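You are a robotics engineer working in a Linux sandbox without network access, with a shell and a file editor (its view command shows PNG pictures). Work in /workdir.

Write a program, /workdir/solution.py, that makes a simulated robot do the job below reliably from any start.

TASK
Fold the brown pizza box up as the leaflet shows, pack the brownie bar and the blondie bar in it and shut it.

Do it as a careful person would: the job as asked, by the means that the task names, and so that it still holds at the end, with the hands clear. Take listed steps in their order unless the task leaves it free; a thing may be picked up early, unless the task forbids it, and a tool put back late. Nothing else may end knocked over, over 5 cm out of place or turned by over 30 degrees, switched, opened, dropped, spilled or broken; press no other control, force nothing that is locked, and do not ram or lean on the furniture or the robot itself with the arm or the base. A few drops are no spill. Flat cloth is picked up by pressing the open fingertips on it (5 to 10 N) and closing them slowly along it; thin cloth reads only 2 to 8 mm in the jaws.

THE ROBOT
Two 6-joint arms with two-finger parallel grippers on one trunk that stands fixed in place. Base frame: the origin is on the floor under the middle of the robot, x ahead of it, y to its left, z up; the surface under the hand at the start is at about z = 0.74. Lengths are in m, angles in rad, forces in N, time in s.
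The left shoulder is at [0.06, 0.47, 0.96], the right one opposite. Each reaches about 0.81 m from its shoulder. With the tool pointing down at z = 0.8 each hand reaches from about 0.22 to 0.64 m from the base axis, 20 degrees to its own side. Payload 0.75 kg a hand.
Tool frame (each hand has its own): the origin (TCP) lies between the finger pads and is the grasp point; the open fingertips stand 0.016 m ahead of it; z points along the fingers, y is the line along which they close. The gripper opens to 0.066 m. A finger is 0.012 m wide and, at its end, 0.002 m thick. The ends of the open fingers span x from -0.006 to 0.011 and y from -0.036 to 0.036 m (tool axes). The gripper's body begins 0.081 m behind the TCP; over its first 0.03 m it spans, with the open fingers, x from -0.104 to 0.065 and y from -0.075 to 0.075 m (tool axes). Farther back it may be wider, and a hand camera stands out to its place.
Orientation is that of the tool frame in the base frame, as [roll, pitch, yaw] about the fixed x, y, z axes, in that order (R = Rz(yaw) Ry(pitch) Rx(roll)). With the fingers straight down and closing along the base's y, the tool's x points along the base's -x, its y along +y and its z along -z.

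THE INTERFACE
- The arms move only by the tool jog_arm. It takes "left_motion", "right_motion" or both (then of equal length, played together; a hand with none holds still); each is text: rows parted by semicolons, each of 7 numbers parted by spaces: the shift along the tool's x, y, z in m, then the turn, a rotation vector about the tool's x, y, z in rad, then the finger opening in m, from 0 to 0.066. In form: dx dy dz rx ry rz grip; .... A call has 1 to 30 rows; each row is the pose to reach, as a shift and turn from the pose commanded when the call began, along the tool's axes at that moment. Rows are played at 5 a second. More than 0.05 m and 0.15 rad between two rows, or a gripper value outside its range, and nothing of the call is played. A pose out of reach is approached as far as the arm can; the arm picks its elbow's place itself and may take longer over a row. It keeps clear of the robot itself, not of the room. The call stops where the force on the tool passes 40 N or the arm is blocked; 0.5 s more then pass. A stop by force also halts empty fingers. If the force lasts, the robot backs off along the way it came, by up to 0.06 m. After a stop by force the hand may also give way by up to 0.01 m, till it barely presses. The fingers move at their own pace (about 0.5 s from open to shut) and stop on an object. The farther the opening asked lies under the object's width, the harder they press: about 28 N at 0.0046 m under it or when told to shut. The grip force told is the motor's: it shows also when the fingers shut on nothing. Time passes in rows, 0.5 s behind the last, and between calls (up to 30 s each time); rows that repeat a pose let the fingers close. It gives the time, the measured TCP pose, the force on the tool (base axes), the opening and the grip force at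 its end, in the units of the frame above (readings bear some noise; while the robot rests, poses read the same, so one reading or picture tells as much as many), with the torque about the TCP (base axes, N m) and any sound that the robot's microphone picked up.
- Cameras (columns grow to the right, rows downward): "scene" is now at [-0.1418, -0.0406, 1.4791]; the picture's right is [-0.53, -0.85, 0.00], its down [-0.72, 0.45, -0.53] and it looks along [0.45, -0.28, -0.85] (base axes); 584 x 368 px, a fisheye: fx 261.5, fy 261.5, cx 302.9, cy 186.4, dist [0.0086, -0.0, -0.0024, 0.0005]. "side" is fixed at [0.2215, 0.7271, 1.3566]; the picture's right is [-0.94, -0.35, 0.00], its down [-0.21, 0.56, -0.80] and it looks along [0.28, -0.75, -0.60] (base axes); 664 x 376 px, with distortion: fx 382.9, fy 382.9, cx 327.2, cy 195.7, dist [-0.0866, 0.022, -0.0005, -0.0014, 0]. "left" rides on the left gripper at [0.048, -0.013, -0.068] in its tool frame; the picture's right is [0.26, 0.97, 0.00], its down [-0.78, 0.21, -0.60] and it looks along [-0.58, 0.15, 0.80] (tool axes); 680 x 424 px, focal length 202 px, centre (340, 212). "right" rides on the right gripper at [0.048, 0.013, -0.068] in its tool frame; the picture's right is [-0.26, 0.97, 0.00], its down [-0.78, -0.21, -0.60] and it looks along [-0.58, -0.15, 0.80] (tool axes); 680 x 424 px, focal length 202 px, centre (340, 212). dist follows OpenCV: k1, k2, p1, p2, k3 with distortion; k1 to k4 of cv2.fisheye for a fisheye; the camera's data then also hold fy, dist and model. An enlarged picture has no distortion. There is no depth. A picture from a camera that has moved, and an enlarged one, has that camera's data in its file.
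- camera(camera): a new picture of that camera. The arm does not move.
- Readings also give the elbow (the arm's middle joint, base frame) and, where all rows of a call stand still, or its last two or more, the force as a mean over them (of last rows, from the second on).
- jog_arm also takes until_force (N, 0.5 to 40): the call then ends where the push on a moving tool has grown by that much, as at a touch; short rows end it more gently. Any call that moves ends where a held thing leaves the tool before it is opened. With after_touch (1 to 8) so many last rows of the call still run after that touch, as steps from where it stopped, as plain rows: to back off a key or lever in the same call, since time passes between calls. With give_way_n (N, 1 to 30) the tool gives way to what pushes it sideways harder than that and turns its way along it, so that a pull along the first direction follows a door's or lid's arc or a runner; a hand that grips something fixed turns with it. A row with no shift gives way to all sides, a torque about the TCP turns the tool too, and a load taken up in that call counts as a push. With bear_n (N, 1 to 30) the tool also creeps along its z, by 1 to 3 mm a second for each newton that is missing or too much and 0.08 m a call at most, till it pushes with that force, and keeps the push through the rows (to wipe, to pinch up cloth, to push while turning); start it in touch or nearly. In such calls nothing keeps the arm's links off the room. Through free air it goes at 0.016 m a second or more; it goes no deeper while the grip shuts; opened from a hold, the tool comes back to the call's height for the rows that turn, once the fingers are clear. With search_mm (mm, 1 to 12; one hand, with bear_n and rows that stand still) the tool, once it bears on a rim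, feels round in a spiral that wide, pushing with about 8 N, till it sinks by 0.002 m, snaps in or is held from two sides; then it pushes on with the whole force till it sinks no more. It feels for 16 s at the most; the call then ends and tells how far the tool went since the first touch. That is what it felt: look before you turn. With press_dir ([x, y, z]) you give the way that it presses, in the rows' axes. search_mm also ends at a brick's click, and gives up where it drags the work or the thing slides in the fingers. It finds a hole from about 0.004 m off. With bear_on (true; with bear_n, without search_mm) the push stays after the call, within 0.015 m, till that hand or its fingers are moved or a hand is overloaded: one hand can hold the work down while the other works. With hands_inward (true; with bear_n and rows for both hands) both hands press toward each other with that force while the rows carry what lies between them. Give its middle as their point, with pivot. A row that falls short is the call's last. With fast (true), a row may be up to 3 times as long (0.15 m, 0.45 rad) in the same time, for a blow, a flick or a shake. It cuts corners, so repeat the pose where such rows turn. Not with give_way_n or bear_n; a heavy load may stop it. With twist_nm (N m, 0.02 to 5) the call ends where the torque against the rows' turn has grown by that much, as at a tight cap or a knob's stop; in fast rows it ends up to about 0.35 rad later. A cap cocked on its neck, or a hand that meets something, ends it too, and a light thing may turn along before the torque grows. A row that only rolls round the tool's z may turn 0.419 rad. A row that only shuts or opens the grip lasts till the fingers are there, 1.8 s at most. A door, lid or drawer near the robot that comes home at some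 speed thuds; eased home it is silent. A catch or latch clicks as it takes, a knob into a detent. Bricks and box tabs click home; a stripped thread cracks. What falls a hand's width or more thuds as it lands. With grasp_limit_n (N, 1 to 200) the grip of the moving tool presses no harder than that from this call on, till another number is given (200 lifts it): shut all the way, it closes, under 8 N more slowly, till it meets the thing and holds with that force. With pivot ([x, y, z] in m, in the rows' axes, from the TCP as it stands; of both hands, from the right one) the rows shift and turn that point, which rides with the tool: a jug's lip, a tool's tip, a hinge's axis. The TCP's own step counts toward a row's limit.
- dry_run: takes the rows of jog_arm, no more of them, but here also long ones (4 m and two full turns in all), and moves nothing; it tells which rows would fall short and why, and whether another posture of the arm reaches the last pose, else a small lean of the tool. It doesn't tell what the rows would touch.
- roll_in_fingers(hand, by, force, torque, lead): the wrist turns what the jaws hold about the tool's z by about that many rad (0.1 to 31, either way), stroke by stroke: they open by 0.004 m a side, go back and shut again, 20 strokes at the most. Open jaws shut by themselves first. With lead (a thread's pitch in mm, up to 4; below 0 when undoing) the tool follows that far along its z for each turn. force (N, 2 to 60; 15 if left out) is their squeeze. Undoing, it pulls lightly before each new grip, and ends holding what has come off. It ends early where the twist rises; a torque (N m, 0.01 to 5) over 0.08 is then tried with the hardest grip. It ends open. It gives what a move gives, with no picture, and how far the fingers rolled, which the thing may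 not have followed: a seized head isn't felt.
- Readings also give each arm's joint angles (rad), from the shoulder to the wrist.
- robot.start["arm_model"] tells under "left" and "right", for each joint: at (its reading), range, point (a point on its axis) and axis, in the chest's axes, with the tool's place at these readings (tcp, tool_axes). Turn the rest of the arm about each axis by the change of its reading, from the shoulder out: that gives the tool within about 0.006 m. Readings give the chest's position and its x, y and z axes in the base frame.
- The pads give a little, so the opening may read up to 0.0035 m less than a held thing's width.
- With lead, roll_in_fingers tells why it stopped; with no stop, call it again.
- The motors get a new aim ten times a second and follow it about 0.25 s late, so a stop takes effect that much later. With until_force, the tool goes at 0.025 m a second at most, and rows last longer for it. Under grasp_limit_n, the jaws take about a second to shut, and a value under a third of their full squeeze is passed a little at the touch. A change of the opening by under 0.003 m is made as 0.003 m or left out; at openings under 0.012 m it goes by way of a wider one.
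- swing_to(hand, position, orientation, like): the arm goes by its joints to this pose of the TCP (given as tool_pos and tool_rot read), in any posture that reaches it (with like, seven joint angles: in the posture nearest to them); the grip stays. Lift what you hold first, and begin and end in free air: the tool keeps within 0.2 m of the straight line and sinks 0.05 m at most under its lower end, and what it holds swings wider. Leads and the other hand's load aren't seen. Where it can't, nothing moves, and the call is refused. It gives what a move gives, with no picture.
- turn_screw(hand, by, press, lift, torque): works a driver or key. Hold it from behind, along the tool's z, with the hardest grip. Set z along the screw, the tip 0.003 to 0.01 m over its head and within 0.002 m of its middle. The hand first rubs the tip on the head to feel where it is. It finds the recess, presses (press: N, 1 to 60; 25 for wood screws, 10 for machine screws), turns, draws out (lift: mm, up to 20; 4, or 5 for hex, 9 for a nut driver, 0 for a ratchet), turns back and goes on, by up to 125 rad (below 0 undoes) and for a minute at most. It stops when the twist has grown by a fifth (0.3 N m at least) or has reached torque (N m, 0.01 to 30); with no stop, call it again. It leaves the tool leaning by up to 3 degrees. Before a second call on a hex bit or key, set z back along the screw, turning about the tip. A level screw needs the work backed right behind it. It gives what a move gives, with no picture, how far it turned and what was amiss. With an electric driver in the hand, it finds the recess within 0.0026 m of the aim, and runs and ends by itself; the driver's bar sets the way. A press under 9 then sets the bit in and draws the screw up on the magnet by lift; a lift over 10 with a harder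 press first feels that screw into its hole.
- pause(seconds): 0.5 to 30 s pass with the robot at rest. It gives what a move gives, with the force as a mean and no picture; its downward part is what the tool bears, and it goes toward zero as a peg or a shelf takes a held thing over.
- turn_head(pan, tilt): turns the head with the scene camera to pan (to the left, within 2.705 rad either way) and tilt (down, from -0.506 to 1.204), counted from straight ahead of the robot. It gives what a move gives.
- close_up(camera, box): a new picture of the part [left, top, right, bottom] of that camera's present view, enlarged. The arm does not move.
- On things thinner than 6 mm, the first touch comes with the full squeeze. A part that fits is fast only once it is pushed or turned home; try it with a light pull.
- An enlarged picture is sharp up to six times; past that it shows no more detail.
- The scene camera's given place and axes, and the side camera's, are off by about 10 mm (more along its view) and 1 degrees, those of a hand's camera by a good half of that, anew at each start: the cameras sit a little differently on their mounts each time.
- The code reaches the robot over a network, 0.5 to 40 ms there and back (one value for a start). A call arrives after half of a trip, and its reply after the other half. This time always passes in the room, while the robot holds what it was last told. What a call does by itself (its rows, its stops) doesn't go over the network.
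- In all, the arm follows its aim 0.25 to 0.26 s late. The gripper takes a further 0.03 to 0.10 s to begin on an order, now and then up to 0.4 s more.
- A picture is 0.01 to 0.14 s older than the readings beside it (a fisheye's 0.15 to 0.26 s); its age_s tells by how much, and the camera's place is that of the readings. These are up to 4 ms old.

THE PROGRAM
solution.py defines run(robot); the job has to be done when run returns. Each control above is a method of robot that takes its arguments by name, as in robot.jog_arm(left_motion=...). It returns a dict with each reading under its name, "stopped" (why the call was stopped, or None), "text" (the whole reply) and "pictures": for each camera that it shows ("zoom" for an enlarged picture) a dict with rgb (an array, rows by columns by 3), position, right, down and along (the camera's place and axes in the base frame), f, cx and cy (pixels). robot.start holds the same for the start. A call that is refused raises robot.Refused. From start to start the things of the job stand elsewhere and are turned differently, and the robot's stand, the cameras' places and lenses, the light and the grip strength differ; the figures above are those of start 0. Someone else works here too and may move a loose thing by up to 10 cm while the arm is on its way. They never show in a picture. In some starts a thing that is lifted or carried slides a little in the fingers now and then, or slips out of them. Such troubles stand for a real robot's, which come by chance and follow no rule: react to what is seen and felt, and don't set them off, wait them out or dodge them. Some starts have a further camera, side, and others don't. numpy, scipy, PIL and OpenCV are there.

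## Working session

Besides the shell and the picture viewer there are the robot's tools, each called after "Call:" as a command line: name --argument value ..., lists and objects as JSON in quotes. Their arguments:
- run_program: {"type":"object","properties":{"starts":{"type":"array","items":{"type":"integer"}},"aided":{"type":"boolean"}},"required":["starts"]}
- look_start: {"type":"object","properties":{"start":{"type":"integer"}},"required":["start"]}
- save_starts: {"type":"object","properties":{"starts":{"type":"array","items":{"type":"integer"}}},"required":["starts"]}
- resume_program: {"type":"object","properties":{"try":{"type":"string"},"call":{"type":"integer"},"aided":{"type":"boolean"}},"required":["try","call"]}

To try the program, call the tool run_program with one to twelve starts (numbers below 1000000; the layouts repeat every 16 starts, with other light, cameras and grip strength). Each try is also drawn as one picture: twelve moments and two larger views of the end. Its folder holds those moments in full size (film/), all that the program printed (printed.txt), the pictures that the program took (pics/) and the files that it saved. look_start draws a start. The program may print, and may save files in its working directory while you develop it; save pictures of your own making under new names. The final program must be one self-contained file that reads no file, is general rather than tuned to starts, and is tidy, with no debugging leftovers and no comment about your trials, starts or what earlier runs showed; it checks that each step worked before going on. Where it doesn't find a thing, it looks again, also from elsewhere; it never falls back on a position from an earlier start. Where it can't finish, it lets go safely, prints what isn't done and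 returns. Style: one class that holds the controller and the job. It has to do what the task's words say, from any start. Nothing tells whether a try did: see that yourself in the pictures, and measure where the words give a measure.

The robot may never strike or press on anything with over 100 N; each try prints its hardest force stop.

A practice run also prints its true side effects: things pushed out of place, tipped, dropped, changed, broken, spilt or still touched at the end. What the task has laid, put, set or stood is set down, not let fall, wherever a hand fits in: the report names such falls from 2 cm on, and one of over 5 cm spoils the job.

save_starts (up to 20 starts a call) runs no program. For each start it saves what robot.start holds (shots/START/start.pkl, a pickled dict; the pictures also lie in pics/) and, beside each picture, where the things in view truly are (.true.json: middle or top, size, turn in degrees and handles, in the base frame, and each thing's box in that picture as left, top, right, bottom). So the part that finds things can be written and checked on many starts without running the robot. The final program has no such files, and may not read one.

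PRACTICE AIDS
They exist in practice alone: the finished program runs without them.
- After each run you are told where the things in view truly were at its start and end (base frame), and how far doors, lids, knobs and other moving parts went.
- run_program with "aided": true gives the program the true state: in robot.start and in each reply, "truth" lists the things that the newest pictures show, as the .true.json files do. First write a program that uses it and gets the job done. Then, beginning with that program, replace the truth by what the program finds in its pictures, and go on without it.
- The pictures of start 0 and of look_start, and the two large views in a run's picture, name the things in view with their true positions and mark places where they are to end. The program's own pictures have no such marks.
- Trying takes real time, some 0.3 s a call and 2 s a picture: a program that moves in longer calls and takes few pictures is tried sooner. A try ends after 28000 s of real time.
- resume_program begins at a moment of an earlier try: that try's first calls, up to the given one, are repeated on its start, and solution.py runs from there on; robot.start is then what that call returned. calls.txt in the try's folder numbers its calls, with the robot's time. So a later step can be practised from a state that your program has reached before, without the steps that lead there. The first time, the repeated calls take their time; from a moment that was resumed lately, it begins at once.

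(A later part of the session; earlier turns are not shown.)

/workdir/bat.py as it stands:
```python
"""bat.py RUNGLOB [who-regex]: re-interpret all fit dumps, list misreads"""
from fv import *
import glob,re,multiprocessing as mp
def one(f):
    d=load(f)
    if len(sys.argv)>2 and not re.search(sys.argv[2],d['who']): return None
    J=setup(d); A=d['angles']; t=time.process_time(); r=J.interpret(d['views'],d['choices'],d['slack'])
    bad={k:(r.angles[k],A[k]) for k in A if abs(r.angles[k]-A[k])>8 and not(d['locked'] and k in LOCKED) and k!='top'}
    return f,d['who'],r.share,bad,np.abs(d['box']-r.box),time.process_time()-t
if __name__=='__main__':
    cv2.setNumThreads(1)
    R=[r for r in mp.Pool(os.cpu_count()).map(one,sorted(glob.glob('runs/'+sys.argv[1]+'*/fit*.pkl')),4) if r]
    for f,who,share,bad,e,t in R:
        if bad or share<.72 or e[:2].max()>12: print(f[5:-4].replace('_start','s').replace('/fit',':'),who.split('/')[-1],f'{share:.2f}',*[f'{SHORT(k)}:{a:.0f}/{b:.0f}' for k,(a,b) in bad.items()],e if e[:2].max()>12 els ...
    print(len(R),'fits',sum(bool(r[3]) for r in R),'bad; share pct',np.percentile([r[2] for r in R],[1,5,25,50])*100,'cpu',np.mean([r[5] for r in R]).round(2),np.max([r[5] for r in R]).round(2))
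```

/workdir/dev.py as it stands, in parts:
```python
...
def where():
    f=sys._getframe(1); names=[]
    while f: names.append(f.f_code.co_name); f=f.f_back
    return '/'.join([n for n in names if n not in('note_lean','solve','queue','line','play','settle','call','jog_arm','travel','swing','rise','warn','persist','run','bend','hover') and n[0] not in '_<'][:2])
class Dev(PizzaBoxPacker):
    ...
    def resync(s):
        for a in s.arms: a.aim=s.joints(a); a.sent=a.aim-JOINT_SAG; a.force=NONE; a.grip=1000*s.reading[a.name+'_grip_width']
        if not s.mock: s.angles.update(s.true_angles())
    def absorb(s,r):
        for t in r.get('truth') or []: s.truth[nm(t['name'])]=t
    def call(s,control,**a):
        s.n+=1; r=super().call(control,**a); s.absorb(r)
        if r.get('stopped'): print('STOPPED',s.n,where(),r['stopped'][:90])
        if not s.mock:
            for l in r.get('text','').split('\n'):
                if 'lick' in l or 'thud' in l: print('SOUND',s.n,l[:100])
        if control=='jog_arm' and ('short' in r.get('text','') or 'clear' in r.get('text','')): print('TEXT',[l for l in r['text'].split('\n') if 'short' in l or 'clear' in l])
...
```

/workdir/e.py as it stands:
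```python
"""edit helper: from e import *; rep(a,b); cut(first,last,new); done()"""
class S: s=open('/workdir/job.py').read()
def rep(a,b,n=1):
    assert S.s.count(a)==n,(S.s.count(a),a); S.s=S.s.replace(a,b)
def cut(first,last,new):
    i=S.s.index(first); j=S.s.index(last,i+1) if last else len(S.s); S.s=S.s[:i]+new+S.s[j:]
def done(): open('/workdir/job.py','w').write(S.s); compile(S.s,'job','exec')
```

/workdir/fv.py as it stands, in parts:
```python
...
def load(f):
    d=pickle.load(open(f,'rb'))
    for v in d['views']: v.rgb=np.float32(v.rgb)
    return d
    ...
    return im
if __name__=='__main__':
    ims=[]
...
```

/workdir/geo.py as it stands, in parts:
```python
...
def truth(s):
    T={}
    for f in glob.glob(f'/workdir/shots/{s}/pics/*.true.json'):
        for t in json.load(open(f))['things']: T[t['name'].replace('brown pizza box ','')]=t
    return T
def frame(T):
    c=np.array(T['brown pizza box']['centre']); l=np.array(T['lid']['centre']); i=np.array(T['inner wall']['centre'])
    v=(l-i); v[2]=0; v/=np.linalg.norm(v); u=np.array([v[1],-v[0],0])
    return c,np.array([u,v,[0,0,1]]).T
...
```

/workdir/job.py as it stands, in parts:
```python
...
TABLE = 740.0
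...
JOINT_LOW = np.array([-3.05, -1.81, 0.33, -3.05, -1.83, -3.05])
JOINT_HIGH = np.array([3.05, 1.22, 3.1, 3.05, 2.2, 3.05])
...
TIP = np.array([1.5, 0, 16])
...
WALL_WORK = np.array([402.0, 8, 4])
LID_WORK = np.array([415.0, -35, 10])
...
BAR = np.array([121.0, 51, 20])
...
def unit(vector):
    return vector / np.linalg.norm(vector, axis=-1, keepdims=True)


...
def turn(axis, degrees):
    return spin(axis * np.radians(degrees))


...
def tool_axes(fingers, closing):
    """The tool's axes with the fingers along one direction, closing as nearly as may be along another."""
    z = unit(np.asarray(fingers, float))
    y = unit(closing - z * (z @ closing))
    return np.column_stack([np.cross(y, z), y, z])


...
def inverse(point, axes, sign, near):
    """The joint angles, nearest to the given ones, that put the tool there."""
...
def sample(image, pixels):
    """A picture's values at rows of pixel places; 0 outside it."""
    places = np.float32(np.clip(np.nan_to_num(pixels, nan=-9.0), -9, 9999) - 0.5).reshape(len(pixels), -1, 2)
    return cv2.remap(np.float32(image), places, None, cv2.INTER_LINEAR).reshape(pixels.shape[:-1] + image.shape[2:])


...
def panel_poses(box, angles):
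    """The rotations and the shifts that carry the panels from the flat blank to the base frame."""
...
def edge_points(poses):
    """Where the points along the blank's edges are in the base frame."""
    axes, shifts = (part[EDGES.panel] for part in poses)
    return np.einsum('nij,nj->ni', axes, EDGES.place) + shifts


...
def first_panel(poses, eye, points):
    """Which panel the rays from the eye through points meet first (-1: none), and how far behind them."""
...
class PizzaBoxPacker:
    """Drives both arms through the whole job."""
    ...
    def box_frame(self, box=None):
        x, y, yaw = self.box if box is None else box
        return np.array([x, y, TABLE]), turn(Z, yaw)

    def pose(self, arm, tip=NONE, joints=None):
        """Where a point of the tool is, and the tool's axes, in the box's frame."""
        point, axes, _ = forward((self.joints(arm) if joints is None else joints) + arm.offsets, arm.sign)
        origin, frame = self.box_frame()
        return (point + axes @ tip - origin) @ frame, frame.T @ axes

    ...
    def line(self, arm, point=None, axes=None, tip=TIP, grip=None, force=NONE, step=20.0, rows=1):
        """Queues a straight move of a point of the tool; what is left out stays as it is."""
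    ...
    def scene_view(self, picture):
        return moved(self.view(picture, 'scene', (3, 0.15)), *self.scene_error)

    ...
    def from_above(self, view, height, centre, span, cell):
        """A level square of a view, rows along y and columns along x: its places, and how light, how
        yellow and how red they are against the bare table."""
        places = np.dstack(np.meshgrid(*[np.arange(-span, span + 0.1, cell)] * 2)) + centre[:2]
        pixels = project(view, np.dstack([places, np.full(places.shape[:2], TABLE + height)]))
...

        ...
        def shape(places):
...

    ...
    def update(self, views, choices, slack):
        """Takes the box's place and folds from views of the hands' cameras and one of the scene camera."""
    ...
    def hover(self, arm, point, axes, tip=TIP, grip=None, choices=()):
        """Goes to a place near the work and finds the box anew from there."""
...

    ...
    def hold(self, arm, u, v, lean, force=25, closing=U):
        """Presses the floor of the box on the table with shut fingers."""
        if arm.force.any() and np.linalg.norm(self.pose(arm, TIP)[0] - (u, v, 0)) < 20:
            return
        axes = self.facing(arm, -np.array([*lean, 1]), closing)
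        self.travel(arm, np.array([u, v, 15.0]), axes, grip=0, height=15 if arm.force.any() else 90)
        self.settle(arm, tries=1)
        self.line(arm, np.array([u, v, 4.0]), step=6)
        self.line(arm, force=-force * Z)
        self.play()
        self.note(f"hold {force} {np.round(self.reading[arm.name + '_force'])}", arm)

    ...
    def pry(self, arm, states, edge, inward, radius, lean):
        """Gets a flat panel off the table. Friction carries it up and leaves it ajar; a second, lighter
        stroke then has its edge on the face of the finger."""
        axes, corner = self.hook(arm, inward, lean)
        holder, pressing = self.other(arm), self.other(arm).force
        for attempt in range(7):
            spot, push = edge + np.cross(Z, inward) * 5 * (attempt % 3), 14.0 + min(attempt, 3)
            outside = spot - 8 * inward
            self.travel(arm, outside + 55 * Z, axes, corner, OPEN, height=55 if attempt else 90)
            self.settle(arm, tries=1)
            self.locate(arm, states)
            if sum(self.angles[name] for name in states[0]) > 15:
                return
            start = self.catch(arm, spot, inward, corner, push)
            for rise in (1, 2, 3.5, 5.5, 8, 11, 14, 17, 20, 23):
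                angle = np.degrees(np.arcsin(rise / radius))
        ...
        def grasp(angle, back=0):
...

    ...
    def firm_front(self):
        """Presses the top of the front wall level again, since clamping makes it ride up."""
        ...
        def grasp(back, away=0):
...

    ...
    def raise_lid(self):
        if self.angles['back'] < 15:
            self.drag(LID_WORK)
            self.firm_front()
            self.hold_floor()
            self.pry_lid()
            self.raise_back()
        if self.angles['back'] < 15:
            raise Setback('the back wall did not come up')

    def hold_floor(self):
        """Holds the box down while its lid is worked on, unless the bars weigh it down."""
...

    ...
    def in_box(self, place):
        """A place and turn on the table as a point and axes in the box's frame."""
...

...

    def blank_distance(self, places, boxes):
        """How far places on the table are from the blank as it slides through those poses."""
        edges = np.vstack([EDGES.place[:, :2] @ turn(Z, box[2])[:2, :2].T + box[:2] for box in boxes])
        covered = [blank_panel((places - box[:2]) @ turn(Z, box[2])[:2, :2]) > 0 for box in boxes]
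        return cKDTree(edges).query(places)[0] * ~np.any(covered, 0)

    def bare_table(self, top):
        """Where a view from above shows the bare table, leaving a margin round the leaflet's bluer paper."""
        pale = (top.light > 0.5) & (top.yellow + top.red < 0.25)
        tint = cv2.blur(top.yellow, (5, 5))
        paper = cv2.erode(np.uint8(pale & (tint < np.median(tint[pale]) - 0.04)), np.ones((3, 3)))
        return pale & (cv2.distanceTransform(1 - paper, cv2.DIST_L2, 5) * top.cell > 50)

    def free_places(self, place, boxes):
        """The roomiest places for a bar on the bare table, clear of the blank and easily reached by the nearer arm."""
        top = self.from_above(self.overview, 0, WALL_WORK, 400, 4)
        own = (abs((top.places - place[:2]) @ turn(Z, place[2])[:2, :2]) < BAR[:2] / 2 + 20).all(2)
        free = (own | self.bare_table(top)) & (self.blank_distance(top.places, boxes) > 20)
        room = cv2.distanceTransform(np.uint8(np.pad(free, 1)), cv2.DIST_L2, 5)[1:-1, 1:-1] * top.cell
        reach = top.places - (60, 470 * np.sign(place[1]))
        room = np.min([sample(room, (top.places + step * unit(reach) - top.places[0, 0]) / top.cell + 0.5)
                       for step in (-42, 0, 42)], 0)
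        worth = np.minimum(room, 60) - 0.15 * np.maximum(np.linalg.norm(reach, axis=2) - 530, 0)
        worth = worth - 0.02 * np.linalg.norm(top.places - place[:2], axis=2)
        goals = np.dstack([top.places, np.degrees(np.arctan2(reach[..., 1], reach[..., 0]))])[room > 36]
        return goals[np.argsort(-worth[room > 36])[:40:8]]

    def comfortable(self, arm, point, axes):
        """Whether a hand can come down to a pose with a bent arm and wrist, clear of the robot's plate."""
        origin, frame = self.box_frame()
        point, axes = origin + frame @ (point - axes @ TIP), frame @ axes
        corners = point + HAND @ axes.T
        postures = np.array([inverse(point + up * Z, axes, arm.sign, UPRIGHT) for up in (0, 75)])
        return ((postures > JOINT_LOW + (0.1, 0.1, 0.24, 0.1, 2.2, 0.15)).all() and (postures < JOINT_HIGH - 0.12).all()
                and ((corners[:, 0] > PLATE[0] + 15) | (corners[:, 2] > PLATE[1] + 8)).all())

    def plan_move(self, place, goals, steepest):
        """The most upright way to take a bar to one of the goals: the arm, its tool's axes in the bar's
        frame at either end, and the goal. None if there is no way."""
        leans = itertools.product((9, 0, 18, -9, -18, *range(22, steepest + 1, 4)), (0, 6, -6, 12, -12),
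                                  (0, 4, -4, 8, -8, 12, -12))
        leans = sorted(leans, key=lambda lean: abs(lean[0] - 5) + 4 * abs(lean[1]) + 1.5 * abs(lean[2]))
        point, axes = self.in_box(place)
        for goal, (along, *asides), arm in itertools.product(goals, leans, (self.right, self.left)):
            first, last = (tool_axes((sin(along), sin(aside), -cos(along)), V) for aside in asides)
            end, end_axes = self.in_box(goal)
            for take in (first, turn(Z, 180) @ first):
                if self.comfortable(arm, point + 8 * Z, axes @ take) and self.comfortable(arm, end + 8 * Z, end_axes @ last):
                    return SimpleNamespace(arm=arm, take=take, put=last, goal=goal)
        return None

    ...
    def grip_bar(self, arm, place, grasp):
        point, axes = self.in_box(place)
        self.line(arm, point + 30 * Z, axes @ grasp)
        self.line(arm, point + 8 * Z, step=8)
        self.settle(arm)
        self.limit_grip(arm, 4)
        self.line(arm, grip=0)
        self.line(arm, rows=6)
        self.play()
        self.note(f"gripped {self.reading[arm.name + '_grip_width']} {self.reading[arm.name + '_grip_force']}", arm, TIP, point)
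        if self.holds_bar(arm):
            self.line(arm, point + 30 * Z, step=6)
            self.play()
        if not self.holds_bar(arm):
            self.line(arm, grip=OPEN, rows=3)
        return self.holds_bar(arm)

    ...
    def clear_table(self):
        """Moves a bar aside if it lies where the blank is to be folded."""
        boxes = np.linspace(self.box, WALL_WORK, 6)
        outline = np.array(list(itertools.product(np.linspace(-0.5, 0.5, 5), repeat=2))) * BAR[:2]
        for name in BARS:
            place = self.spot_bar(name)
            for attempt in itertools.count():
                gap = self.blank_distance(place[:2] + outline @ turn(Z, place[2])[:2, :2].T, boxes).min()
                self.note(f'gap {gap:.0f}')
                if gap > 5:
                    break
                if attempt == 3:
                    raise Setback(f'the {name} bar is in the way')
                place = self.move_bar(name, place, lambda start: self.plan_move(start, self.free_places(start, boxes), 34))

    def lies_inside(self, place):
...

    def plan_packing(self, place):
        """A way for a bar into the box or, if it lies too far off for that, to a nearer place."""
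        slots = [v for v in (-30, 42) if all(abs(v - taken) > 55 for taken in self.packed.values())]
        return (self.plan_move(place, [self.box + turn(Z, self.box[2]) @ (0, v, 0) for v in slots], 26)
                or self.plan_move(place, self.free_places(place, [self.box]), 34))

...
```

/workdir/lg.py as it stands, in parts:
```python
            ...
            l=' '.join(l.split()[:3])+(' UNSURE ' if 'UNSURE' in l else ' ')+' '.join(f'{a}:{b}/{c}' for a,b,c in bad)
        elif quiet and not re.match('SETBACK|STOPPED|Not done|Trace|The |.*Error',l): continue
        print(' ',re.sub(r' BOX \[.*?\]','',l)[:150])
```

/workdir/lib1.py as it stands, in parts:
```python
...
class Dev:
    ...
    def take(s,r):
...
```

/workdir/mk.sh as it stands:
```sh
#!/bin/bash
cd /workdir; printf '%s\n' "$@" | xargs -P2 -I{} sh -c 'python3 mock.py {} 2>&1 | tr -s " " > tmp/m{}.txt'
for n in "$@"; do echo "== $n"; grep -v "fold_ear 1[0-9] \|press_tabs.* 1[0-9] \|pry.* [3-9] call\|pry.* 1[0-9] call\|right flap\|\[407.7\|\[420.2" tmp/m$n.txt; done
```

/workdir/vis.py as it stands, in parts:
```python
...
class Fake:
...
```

View /workdir/tmp/a.png

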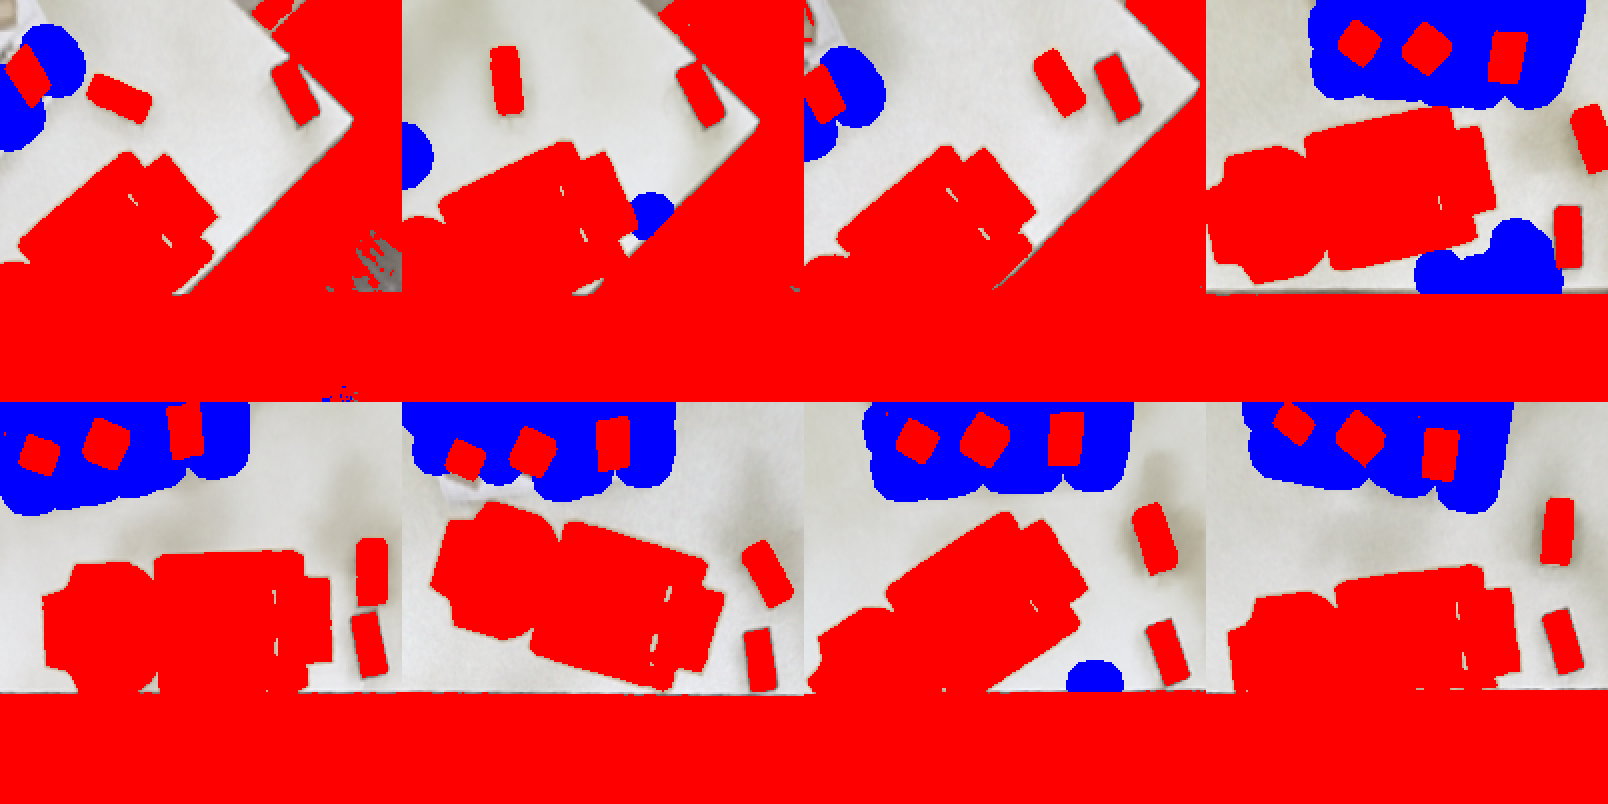

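```bash
cd /workdir && cat > tmp/pl.py <<'EOF'
import sys; sys.path.insert(0,'/workdir')
from fv import *
import multiprocessing as mp
POS={14:((606,-183,27),(600,160,66)),9:((606,-183,27),(635,196,5)),3:((606,-212,25),(623,-92,31)),1:((328,-312,1),(521,-363,18)),2:((309,-322,11),(451,-327,1)),10:((310,-298,15),(652,-264,9)),7:((291,-314,18),(564,-325,-41))}
def one(n):
    rng=np.random.default_rng(n); J=PizzaBoxPacker(Fake(0)); J.note=J.note_lean=lambda *a:0
    J.__dict__.update(pickle.load(open(f'runs/050_start{n}/stage{7 if n!=9 else 6}.pkl','rb'))); out=[]; cnt={}
    top=J.from_above(J.overview,0,WALL_WORK,500,4); on=cv2.distanceTransform(np.uint8(cv2.morphologyEx(np.uint8(top.light>.5),cv2.MORPH_CLOSE,np.ones((19,19)))),cv2.DIST_L2,5)*4
    for k in (0,1):
      for t in range(14):
        J.box=LID_WORK+rng.uniform(-1,1,3)*(12,16,3); J.packed={'brownie':-30+rng.uniform(-6,6)} if k else {}
        while 1:
            a=rng.uniform(0,6.28); p=np.array(POS[n][k],float)+(t>2)*np.array([*(rng.uniform(40,100)*np.array([np.cos(a),np.sin(a)])),rng.uniform(-35,35)])
            if t<=2 or (sample(on,((p[:2]-top.places[0,0])/4+.5)[None])[0]>35 and J.blank_distance(p[None,:2],[J.box])[0]>40): break
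        p0=p; way=[]; t0=time.process_time()
        for m in range(4):
            plan=J.plan_packing(p)
            if not plan: way.append('NONE'); break
            p=plan.goal; way.append(plan.arm.name[0]+str(p.round()))
            if J.lies_inside(p): break
        key=len(way) if J.lies_inside(p) else 'fail'; cnt[key]=cnt.get(key,0)+1
        if key=='fail' or t==0 or key>2: out.append(f'  {k} {p0.round()} {way} {time.process_time()-t0:.1f}s')
    return f'{n} {cnt}\n'+'\n'.join(out)
if __name__=='__main__':
    for r in mp.Pool(2).map(one,POS,1): print(r.replace('. ',' ').replace('.]',']').replace('  ',' '))
EOF
export OMP_NUM_THREADS=1 OPENBLAS_NUM_THREADS=1; time python3 tmp/pl.py
```

```text
14 {1: 20, 'fail': 8}
 0 [ 606 -183  27] ['r[429 -69 11]'] 0.0s
 0 [ 650 -105  39] ['NONE'] 1.3s
 0 [ 684 -144  48] ['NONE'] 1.4s
 0 [632 -99 39] ['NONE'] 1.4s
 0 [ 665 -144  18] ['NONE'] 1.4s
 0 [ 672 -126  43] ['NONE'] 1.4s
 0 [640 -97 45] ['NONE'] 1.4s
 1 [600 160 66] ['l[405 15 13]'] 0.1s
 1 [660 103 38] ['NONE'] 1.2s
 1 [669 159 34] ['NONE'] 1.3s
9 {1: 19, 'fail': 8, 2: 1}
 0 [ 606 -183  27] ['r[429 -71 11]'] 0.0s
 0 [ 674 -113  1] ['NONE'] 1.3s
 0 [ 648 -108  39] ['NONE'] 1.4s
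 0 [623 -99 28] ['NONE'] 1.4s
 0 [ 649 -134  18] ['NONE'] 1.4s
 0 [ 678 -122  17] ['NONE'] 1.4s
 0 [ 684 -143  60] ['NONE'] 1.4s
 1 [635 196  5] ['l[414 -7 11]'] 0.0s
 1 [729 193 -9] ['NONE'] 1.2s
 1 [700 178  3] ['NONE'] 1.3s
3 {1: 14, 'fail': 14}
 0 [ 606 -212  25] ['r[411 -73 12]'] 0.0s
 0 [ 656 -147  10] ['r[ 686 -180  25]', 'r[ 682 -184  25]', 'NONE'] 3.4s
 1 [623 -92 31] ['r[ 674 -184  25]', 'r[ 674 -184  25]', 'r[ 674 -184  25]', 'r[ 674 -184  25]'] 0.8s
 1 [623 -92 31] ['r[ 682 -180  25]', 'r[ 682 -180  25]', 'r[ 682 -180  25]', 'r[ 682 -180  25]'] 0.8s
 1 [623 -92 31] ['r[ 674 -184  25]', 'r[ 674 -184  25]', 'r[ 674 -184  25]', 'r[ 674 -184  25]'] 0.8s
 1 [684 -52 60] ['NONE'] 1.2s
 1 [658 -30 24] ['NONE'] 1.2s
 1 [625 -43 16] ['NONE'] 1.2s
 1 [669 -46 43] ['NONE'] 1.2s
 1 [ 655 -121  37] ['r[ 674 -184  25]', 'r[ 674 -184  25]', 'r[ 674 -184  25]', 'r[ 674 -184  25]'] 0.8s
 1 [667 -90 25] ['NONE'] 1.1s
 1 [615 -10 18] ['NONE'] 1.2s
 1 [ 674 -145  64] ['NONE'] 1.2s
 1 [694 -80 56] ['NONE'] 1.2s
 1 [ 692 -161  5] ['NONE'] 1.2s
1 {1: 28}
 0 [ 328 -312  1] ['r[419 -50  8]'] 0.0s
 1 [ 521 -363  18] ['r[396 -1 10]'] 0.0s
2 {1: 28}
 0 [ 309 -322  11] ['r[415 -71 12]'] 0.0s
 1 [ 451 -327  1] ['r[402  5  9]'] 0.0s
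10 {1: 26, 'fail': 2}
 0 [ 310 -298  15] ['r[432 -74 12]'] 0.0s
 1 [ 652 -264  9] ['r[394  3 12]'] 0.0s
 1 [ 682 -183 -13] ['NONE'] 1.2s
 1 [ 712 -210 -25] ['NONE'] 1.3s
7 {1: 28}
 0 [ 291 -314  18] ['r[424 -52 12]'] 0.0s
 1 [ 564 -325 -41] ['r[409 14  8]'] 0.0s
real	0m29.440s
user	0m43.419s
sys	0m0.142s
```

```bash
cd /workdir && python3 lg.py 050_start3 7-7; for s in 1 2 3 5 7 9 10 14; do grep -h "^brownie\|^blondie" runs/050_start$s/log.txt | sed -E 's/\].*//; s/ +/ /g; s/ie 0\.[0-9]+ \[ ?/ /; s/\.[0-9]*//g' | awk '{k=$1; if(k in X){d=sqrt(($2-X[k])^2+($3-Y[k])^2); if(d>20&&d<130) printf "%s(%d,%d)->(%d,%d) ",k,X[k],Y[k],$2,$3}; X[k]=$2;Y[k]=$3} END{print "| '$s'"}'; done | cut -c1-300; cat > tmp/q.py <<'EOF'
import sys; sys.path.insert(0,'/workdir')
from fv import *
J=PizzaBoxPacker(Fake(0)); J.box=LID_WORK; origin,frame=J.box_frame()
for place in ((623,-92,31),(407.7,6.4,10),(420,-64.5,10)):
  for along in (18,22,26,30):
    point,axes=J.in_box(place); a=axes@tool_axes((sin(along),0,-cos(along)),V); p=origin+frame@(point+8*Z-a@TIP)
    print(place,along,*[(inverse(p+up*Z,frame@a,-1,UPRIGHT)*100).round() for up in (0,75)],J.comfortable(J.right,point+8*Z,a))
EOF
python3 tmp/q.py
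```

```text
== 050_start3
  brownie 0.85 [606 -212 26] back=26 lid=-2 flap=64
  brownie 0.80 [604.5 -219.5 22.5]
  brownie 0.77 [604.5 -219.5 21]
  gripped 0.0451 2.9 err [0.4 1.2 9.3]
  down err [3.9 -2 11.7]
  brownie 0.95 [416.7 5 9]
  packed [15.8 44.6 0] 0
  blondie 0.89 [634 -280 18]
  blondie 0.81 [635.5 -290.5 16.5]
  blondie 0.75 [635.5 -289 16.5]
  gripped 0.0491 5.3 err [4.4 2.4 12]
  down err [5.2 1.6 15.1]
  blondie 0.89 [418.7 -71.2 7.5]
  packed [6.4 -30.3 0] -1
CHECKPOINT stage7 call 394 t 792.1 cpu 36
| 1
| 2
| 3
| 5
| 7
blond(599,339)->(626,262) blond(628,239)->(601,340) blond(566,354)->(630,270) | 9
| 10
blond(590,165)->(622,261) | 14
(623, -92, 31) 18 [ 60. 138.  21.  -2. 124.   6.] [ 60. 126.  21.  -2. 136.   6.] False
(623, -92, 31) 22 [ 60. 124.  50.  -3. 101.   7.] [ 60. 116.  42.  -2. 118.   6.] False
(623, -92, 31) 26 [ 60. 114.  72.  -3.  82.   8.] [ 60. 103.  69.  -3.  97.   7.] False
(623, -92, 31) 30 [ 60. 108.  87.  -5.  67.   9.] [60. 96. 85. -4. 81.  8.] True
(407.7, 6.4, 10) 18 [102.  94. 110. -30.  91. 101.] [102.  82. 107. -27. 106.  96.] True
(407.7, 6.4, 10) 22 [104.  91. 117. -39.  84. 110.] [104.  79. 115. -35.  98. 103.] True
(407.7, 6.4, 10) 26 [106.  90. 123. -50.  78. 121.] [106.  76. 121. -44.  92. 112.] True
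(407.7, 6.4, 10) 30 [108.  88. 128. -63.  74. 133.] [108.  75. 127. -55.  86. 121.] True
(420, -64.5, 10) 18 [ 93.  77. 144. -32.  72.  97.] [ 93.  63. 141. -28.  88.  91.] True
(420, -64.5, 10) 22 [ 95.  76. 150. -44.  66. 109.] [ 95.  61. 147. -37.  81. 100.] True
(420, -64.5, 10) 26 [ 97.  74. 155. -58.  60. 124.] [ 97.  59. 153. -48.  75. 110.] True
(420, -64.5, 10) 30 [ 99.  74. 159. -75.  56. 141.] [ 99.  58. 158. -60.  69. 123.] True
```

```bash
cd /workdir && cat > tmp/ed.py <<'EOF'
import sys; sys.path.insert(0,'/workdir')
from e import *
cut("    def blank_distance(","    def bare_table(",'''    def box_distance(self, places, boxes):
        """How far places on the table are from the box as it slides through those poses."""
        points = np.column_stack([places.reshape(-1, 2), np.full(places.size // 2, TABLE)])
        poses = [panel_poses(box, self.angles) for box in boxes]
        covered = np.any([first_panel(pose, 1e6 * Z, points)[0] >= 0 for pose in poses], 0)
        edges = cKDTree(np.vstack([edge_points(pose)[:, :2] for pose in poses]))
        return edges.query(places)[0] * ~covered.reshape(places.shape[:-1])

''')
rep("self.blank_distance(","self.box_distance(",2)
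rep("""(self.box_distance(top.places, boxes) > 20)""","""(self.box_distance(top.places, boxes) > 24)""")
rep("clear of the blank and easily","clear of the box and easily")
rep("self.free_places(start, boxes), 34)","self.free_places(start, boxes), 46)")
rep("self.free_places(place, [self.box]), 34)","self.free_places(place, [self.box]), 46)")
rep("worth = np.minimum(room, 60) - 0.15 * np.maximum(np.linalg.norm(reach, axis=2) - 530, 0)","worth = np.minimum(room, 52) - 0.2 * np.maximum(np.linalg.norm(reach, axis=2) - 560, 0)")
rep("return ((postures > JOINT_LOW + (0.1, 0.1, 0.24, 0.1, 2.2, 0.15)).all() and (postures < JOINT_HIGH - 0.12).all()","return ((postures > JOINT_LOW + (0.1, 0.1, 0.24, 0.1, 2.05, 0.15)).all() and (postures < JOINT_HIGH - 0.08).all()")
done()
EOF
python3 tmp/ed.py; sed -i 's/blank_distance/box_distance/' tmp/pl.py; export OMP_NUM_THREADS=1 OPENBLAS_NUM_THREADS=1; time python3 tmp/pl.py
```

```text
14 {1: 20, 2: 4, 'fail': 4}
 0 [ 606 -183  27] ['r[429 -69 11]'] 0.0s
 1 [600 160 66] ['l[409 20  8]'] 0.1s
 1 [661 165 88] ['NONE'] 1.5s
 1 [621 66 82] ['NONE'] 1.5s
 1 [563 81 48] ['NONE'] 1.5s
 1 [671 171 78] ['NONE'] 1.5s
9 {1: 23, 'fail': 3, 2: 2}
 0 [ 606 -183  27] ['r[429 -71 11]'] 0.0s
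 0 [ 674 -113  1] ['r[626 -88 34]', 'r[626 -84 34]', 'r[626 -84 34]', 'r[626 -84 34]'] 1.7s
 1 [635 196  5] ['l[420 14 10]'] 0.0s
 1 [647 151 33] ['NONE'] 1.5s
 1 [721 163  4] ['NONE'] 1.5s
3 {1: 21, 2: 3, 'fail': 4}
 0 [ 606 -212  25] ['r[411 -73 12]'] 0.0s
 1 [623 -92 31] ['r[ 554 -184  30]', 'r[411 13  7]'] 0.2s
 1 [654 -1 13] ['NONE'] 1.5s
 1 [694 -67  8] ['NONE'] 1.5s
 1 [683 -67 55] ['NONE'] 1.6s
 1 [659 -36 57] ['NONE'] 1.6s
1 {1: 28}
 0 [ 328 -312  1] ['r[419 -50  8]'] 0.0s
 1 [ 521 -363  18] ['r[414 -8 12]'] 0.0s
2 {1: 28}
 0 [ 309 -322  11] ['r[415 -71 12]'] 0.0s
 1 [ 451 -327  1] ['r[402  5  9]'] 0.0s
10 {1: 28}
 0 [ 310 -298  15] ['r[432 -74 12]'] 0.0s
 1 [ 652 -264  9] ['r[411 -2 10]'] 0.0s
7 {1: 28}
 0 [ 291 -314  18] ['r[424 -52 12]'] 0.0s
 1 [ 564 -325 -41] ['r[408  0 12]'] 0.0s
real	0m13.164s
user	0m21.272s
sys	0m0.172s
```

```bash
cd /workdir && cat > tmp/ed.py <<'EOF'
import sys; sys.path.insert(0,'/workdir')
from e import *
rep("(0, 6, -6, 12, -12),\n","(0, 6, -6, 12, -12, 16, -16),\n")
rep("self.line(arm, point + 8 * Z, step=8)","self.line(arm, point + max(8, 36 * abs(grasp[2, 1])) * Z, step=8)")
done()
EOF
python3 tmp/ed.py; cat > tmp/q.py <<'EOF'
import sys; sys.path.insert(0,'/workdir')
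from fv import *
J=PizzaBoxPacker(Fake(0)); J.box=LID_WORK
for p in ((600,160,66),(635,196,5),(623,-92,31),(652,-264,9),(564,-325,-41)):
  o=[]
  for d in range(0,80,10):
    q=np.array(p,float); q[:2]+=d*unit(q[:2]-(60,470*np.sign(q[1])))
    m=J.plan_move(q,[np.array([520,220*np.sign(q[1]),-28*np.sign(q[1])])],46)
    o.append(m and (round(np.degrees(np.arcsin(m.take[0,2]))),round(np.degrees(np.arcsin(m.take[1,2])))))
  print(p,o)
EOF
python3 tmp/q.py
```

```text
(600, 160, 66) [(-9, -12), (-9, -12), (-9, -15), None, None, None, None, None]
(635, 196, 5) [(18, 0), (22, 0), (26, 0), (30, 0), (34, 0), (34, -6), (33, -12), None]
(623, -92, 31) [(30, 0), (30, 0), (34, 0), None, None, None, None, None]
(652, -264, 9) [(18, 0), (18, 0), (18, 0), (22, 0), (26, 0), (30, 0), (34, 0), (34, 6)]
(564, -325, -41) [(9, 0), (9, 0), (9, 0), (9, 0), (9, 0), (9, 0), (9, 0), (9, 0)]
```

```bash
cd /workdir && cat > tmp/ed.py <<'EOF'
import sys; sys.path.insert(0,'/workdir')
from e import *
cut("        reach = top.places - (60, 470 * np.sign(place[1]))","    def comfortable(",'''        reach = top.places - (60, 470 * np.sign(place[1]))
        room = np.min([sample(room, (top.places + step * unit(reach) - top.places[0, 0]) / top.cell + 0.5)
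                       for step in (-42, 0, 42)], 0)
        worth = np.minimum(room, 52) - 0.02 * np.linalg.norm(top.places - place[:2], axis=2)
        goals = np.dstack([top.places, np.degrees(np.arctan2(reach[..., 1], reach[..., 0]))])
        bands = [(room > 38) & (np.linalg.norm(reach, axis=2) < limit) for limit in range(570, 700, 20)]
        return [goals[band][worth[band].argmax()] for band in bands if band.any()]

''')
rep('''"""The roomiest places for a bar on the bare table, clear of the box and easily reached by the nearer arm."""''','''"""Roomy places for a bar on the bare table, clear of the box; first those that the nearer arm reaches best."""''')
done()
EOF
python3 tmp/ed.py; export OMP_NUM_THREADS=1 OPENBLAS_NUM_THREADS=1; python3 tmp/pl.py | grep -v "^ [01] .*0.0s"; cat > tmp/q.py <<'EOF'
import sys; sys.path.insert(0,'/workdir')
from fv import *
for n,box,bars in ((14,(310,174,39),((471,-60,56),(600,160,66))),(9,(344,151,25),((497,-100,44),(635,196,5))),(3,(314,155,40),((482,-91,43),(623,-92,31)))):
  J=PizzaBoxPacker(Fake(0)); J.__dict__.update(pickle.load(open(f'runs/050_start{n}/stage0.pkl','rb'))); J.note=J.note_lean=lambda *a:0
  from vis import *
  import json
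  for k in (5,43):
    f=sorted(glob.glob(f'runs/050_start{n}/pics/*_scene.png'))[1+(k>5)]; j=json.load(open(f[:-3]+'json')); j['rgb']=cv2.imread(f)[:,:,::-1]
    J.overview=J.scene_view(j); J.box=np.array(box,float); boxes=np.linspace(J.box,WALL_WORK,6); p=np.array(bars[k>5],float)
    outline = np.array(list(itertools.product(np.linspace(-0.5, 0.5, 5), repeat=2))) * BAR[:2]
    G=J.free_places(p,boxes); m=J.plan_move(p,G,46)
    print(n,p,'gap',J.box_distance(p[:2] + outline @ turn(Z, p[2])[:2, :2].T, boxes).min().round(),np.round(G[::2]).tolist(),m and m.goal)
EOF
python3 -c "import glob" ; sed -i '1a import glob' tmp/q.py; python3 tmp/q.py
```

```text
14 {1: 22, 2: 3, 'fail': 3}
 1 [600 160 66] ['l[409 20  8]'] 0.1s
 1 [661 165 88] ['NONE'] 3.1s
 1 [621 66 82] ['NONE'] 1.8s
 1 [671 171 78] ['NONE'] 2.9s
9 {1: 25, 2: 2, 'fail': 1}
 1 [721 163  4] ['NONE'] 3.1s
3 {1: 21, 2: 3, 'fail': 4}
 1 [623 -92 31] ['r[ 550 -180  31]', 'r[411 13  7]'] 0.3s
 1 [654 -1 13] ['NONE'] 2.9s
 1 [694 -67  8] ['NONE'] 3.0s
 1 [683 -67 55] ['NONE'] 3.0s
 1 [659 -36 57] ['NONE'] 3.0s
1 {1: 28}
2 {1: 28}
10 {1: 28}
7 {1: 28}
14 [471. -60.  56.] gap 0.0 [[586.0, -208.0, 26.0], [606.0, -180.0, 28.0], [606.0, -180.0, 28.0]] [ 586.  -208.    26.5]
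14 [600. 160.  66.] gap 16.0 [[626.0, 196.0, -26.0], [634.0, 172.0, -27.0]] [626.  196.  -25.8]
9 [ 497. -100.   44.] gap 0.0 [[586.0, -208.0, 26.0], [606.0, -180.0, 28.0], [606.0, -180.0, 28.0]] [ 586.  -208.    26.5]
9 [635. 196.   5.] gap 47.0 [[630.0, 320.0, -15.0], [630.0, 272.0, -19.0], [634.0, 184.0, -26.0]] [630.  320.  -14.7]
3 [482. -91.  43.] gap 0.0 [[574.0, -224.0, 26.0], [602.0, -212.0, 25.0], [602.0, -212.0, 25.0], [602.0, -212.0, 25.0]] [ 574.  -224.    25.6]
3 [623. -92.  31.] gap 7.0 [[574.0, -224.0, 26.0], [606.0, -200.0, 26.0], [634.0, -168.0, 28.0], [658.0, -128.0, 30.0]] [ 574.  -224.    25.6]
```

```bash
cd /workdir && cat > tmp/ed.py <<'EOF'
import sys; sys.path.insert(0,'/workdir')
from e import *
rep('''        """Presses the floor of the box on the table with shut fingers."""
        if arm.force.any() and np.linalg.norm(self.pose(arm, TIP)[0] - (u, v, 0)) < 20:
            return
''','''        """Presses the floor of the box on the table with shut fingers; afresh, if they have been shoved."""
        pressing = arm.force.any() and np.linalg.norm(self.reading[arm.name + '_force']) < force + 8
        if pressing and np.linalg.norm(self.pose(arm, TIP)[0] - (u, v, 0)) < 20:
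            return
''')
rep("""            self.firm_front()
            self.hold_floor()
""","""            self.firm_front()
""")
rep("""        for attempt in range(7):
            self.hover(arm, edge + 40 * V""","""        for attempt in range(7):
            self.hold_floor()
            self.hover(arm, edge + 40 * V""")
done()
s=open('/workdir/dev.py').read()
s=s.replace("""        if not s.mock:
            for l in""","""        if not s.mock:
            if control=='jog_arm':
                for a_ in s.arms:
                    F=np.array(r[a_.name+'_force'])
                    if np.linalg.norm(F)>33: print('HIGH',s.n,where(),a_.name,F.round(),a_.force.round())
            if (L:=s.truth.get('leaflet')):
                c=np.array([*L['centre'][:2],L['yaw']/200])
                if abs(c-s.__dict__.setdefault('leaf',c)).max()>.002: print('LEAFLET moved',s.n,where(),(c-s.leaf)*1000); s.leaf=c
            for l in""")
open('/workdir/dev.py','w').write(s)
EOF
python3 tmp/ed.py; sed -i "s/SETBACK|STOPPED|Not done/SETBACK|STOPPED|LEAFLET|Not done/" lg.py; ./mk.sh 3 14 8 9
```

```text
== 3
/workdir/job.py:1346: RuntimeWarning: overflow encountered in multiply
 return pale & (cv2.distanceTransform(1 - paper, cv2.DIST_L2, 5) * top.cell > 50)
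WARN moved brownie [ 594. -220. 25.1] 52
WARN moved blondie [ 550. -180. 30.6] 332
hands pinch_fold/fold_ear 8 call 156 row 29 [440. 103. 761.] [468. -51. 789.] [([-104., 22., -81.]), ([ 35., 75., -108.])]
time 784 calls 381
== 14
/workdir/job.py:1346: RuntimeWarning: overflow encountered in multiply
 return pale & (cv2.distanceTransform(1 - paper, cv2.DIST_L2, 5) * top.cell > 50)
WARN moved brownie [ 594. -220. 25.1] 52
hands pinch_fold/fold_ear 8 call 157 row 29 [440. 103. 761.] [468. -51. 789.] [([-104., 22., -81.]), ([ 35., 75., -108.])]
time 764 calls 363
== 8
hands pinch_fold/fold_ear 8 call 110 row 29 [440. 103. 761.] [468. -51. 789.] [([-104., 22., -81.]), ([ 35., 75., -108.])]
leaflet pick_bar/move_bar 9 call 269 row 2 [ 321. 334. 1015.] [ 560. -348. 773.] [-104. -22. -81.]
leaflet grip_bar/pick_bar 3 call 273 row 0 [ 321. 334. 1015.] [ 567. -340. 764.] [-104. -22. -81.]
leaflet limit_grip/grip_bar 7 call 274 row 0 [ 321. 334. 1015.] [ 574. -331. 783.] [-104. -22. -81.]
leaflet move_bar/pack 18 call 277 row 0 [ 321. 334. 1015.] [ 568. -346. 797.] [-104. -22. -81.]
time 690 calls 313
== 9
/workdir/job.py:1346: RuntimeWarning: overflow encountered in multiply
 return pale & (cv2.distanceTransform(1 - paper, cv2.DIST_L2, 5) * top.cell > 50)
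WARN moved brownie [ 586. -208. 26.5] 52
hands pinch_fold/fold_ear 8 call 156 row 29 [440. 103. 761.] [468. -51. 789.] [([-104., 22., -81.]), ([ 35., 75., -108.])]
time 759 calls 362
```

```bash
cd /workdir && sed -i 's|cv2.DIST_L2, 5) \* top.cell > 50)|cv2.DIST_L2, 5) > 50 / top.cell)|' job.py && python3 -c "import job" && cat solution.py
```

```text
import sys; sys.path.insert(0,'/workdir')
from dev import *
def run(robot):
    logged(robot,lambda:Dev(robot).run())
```

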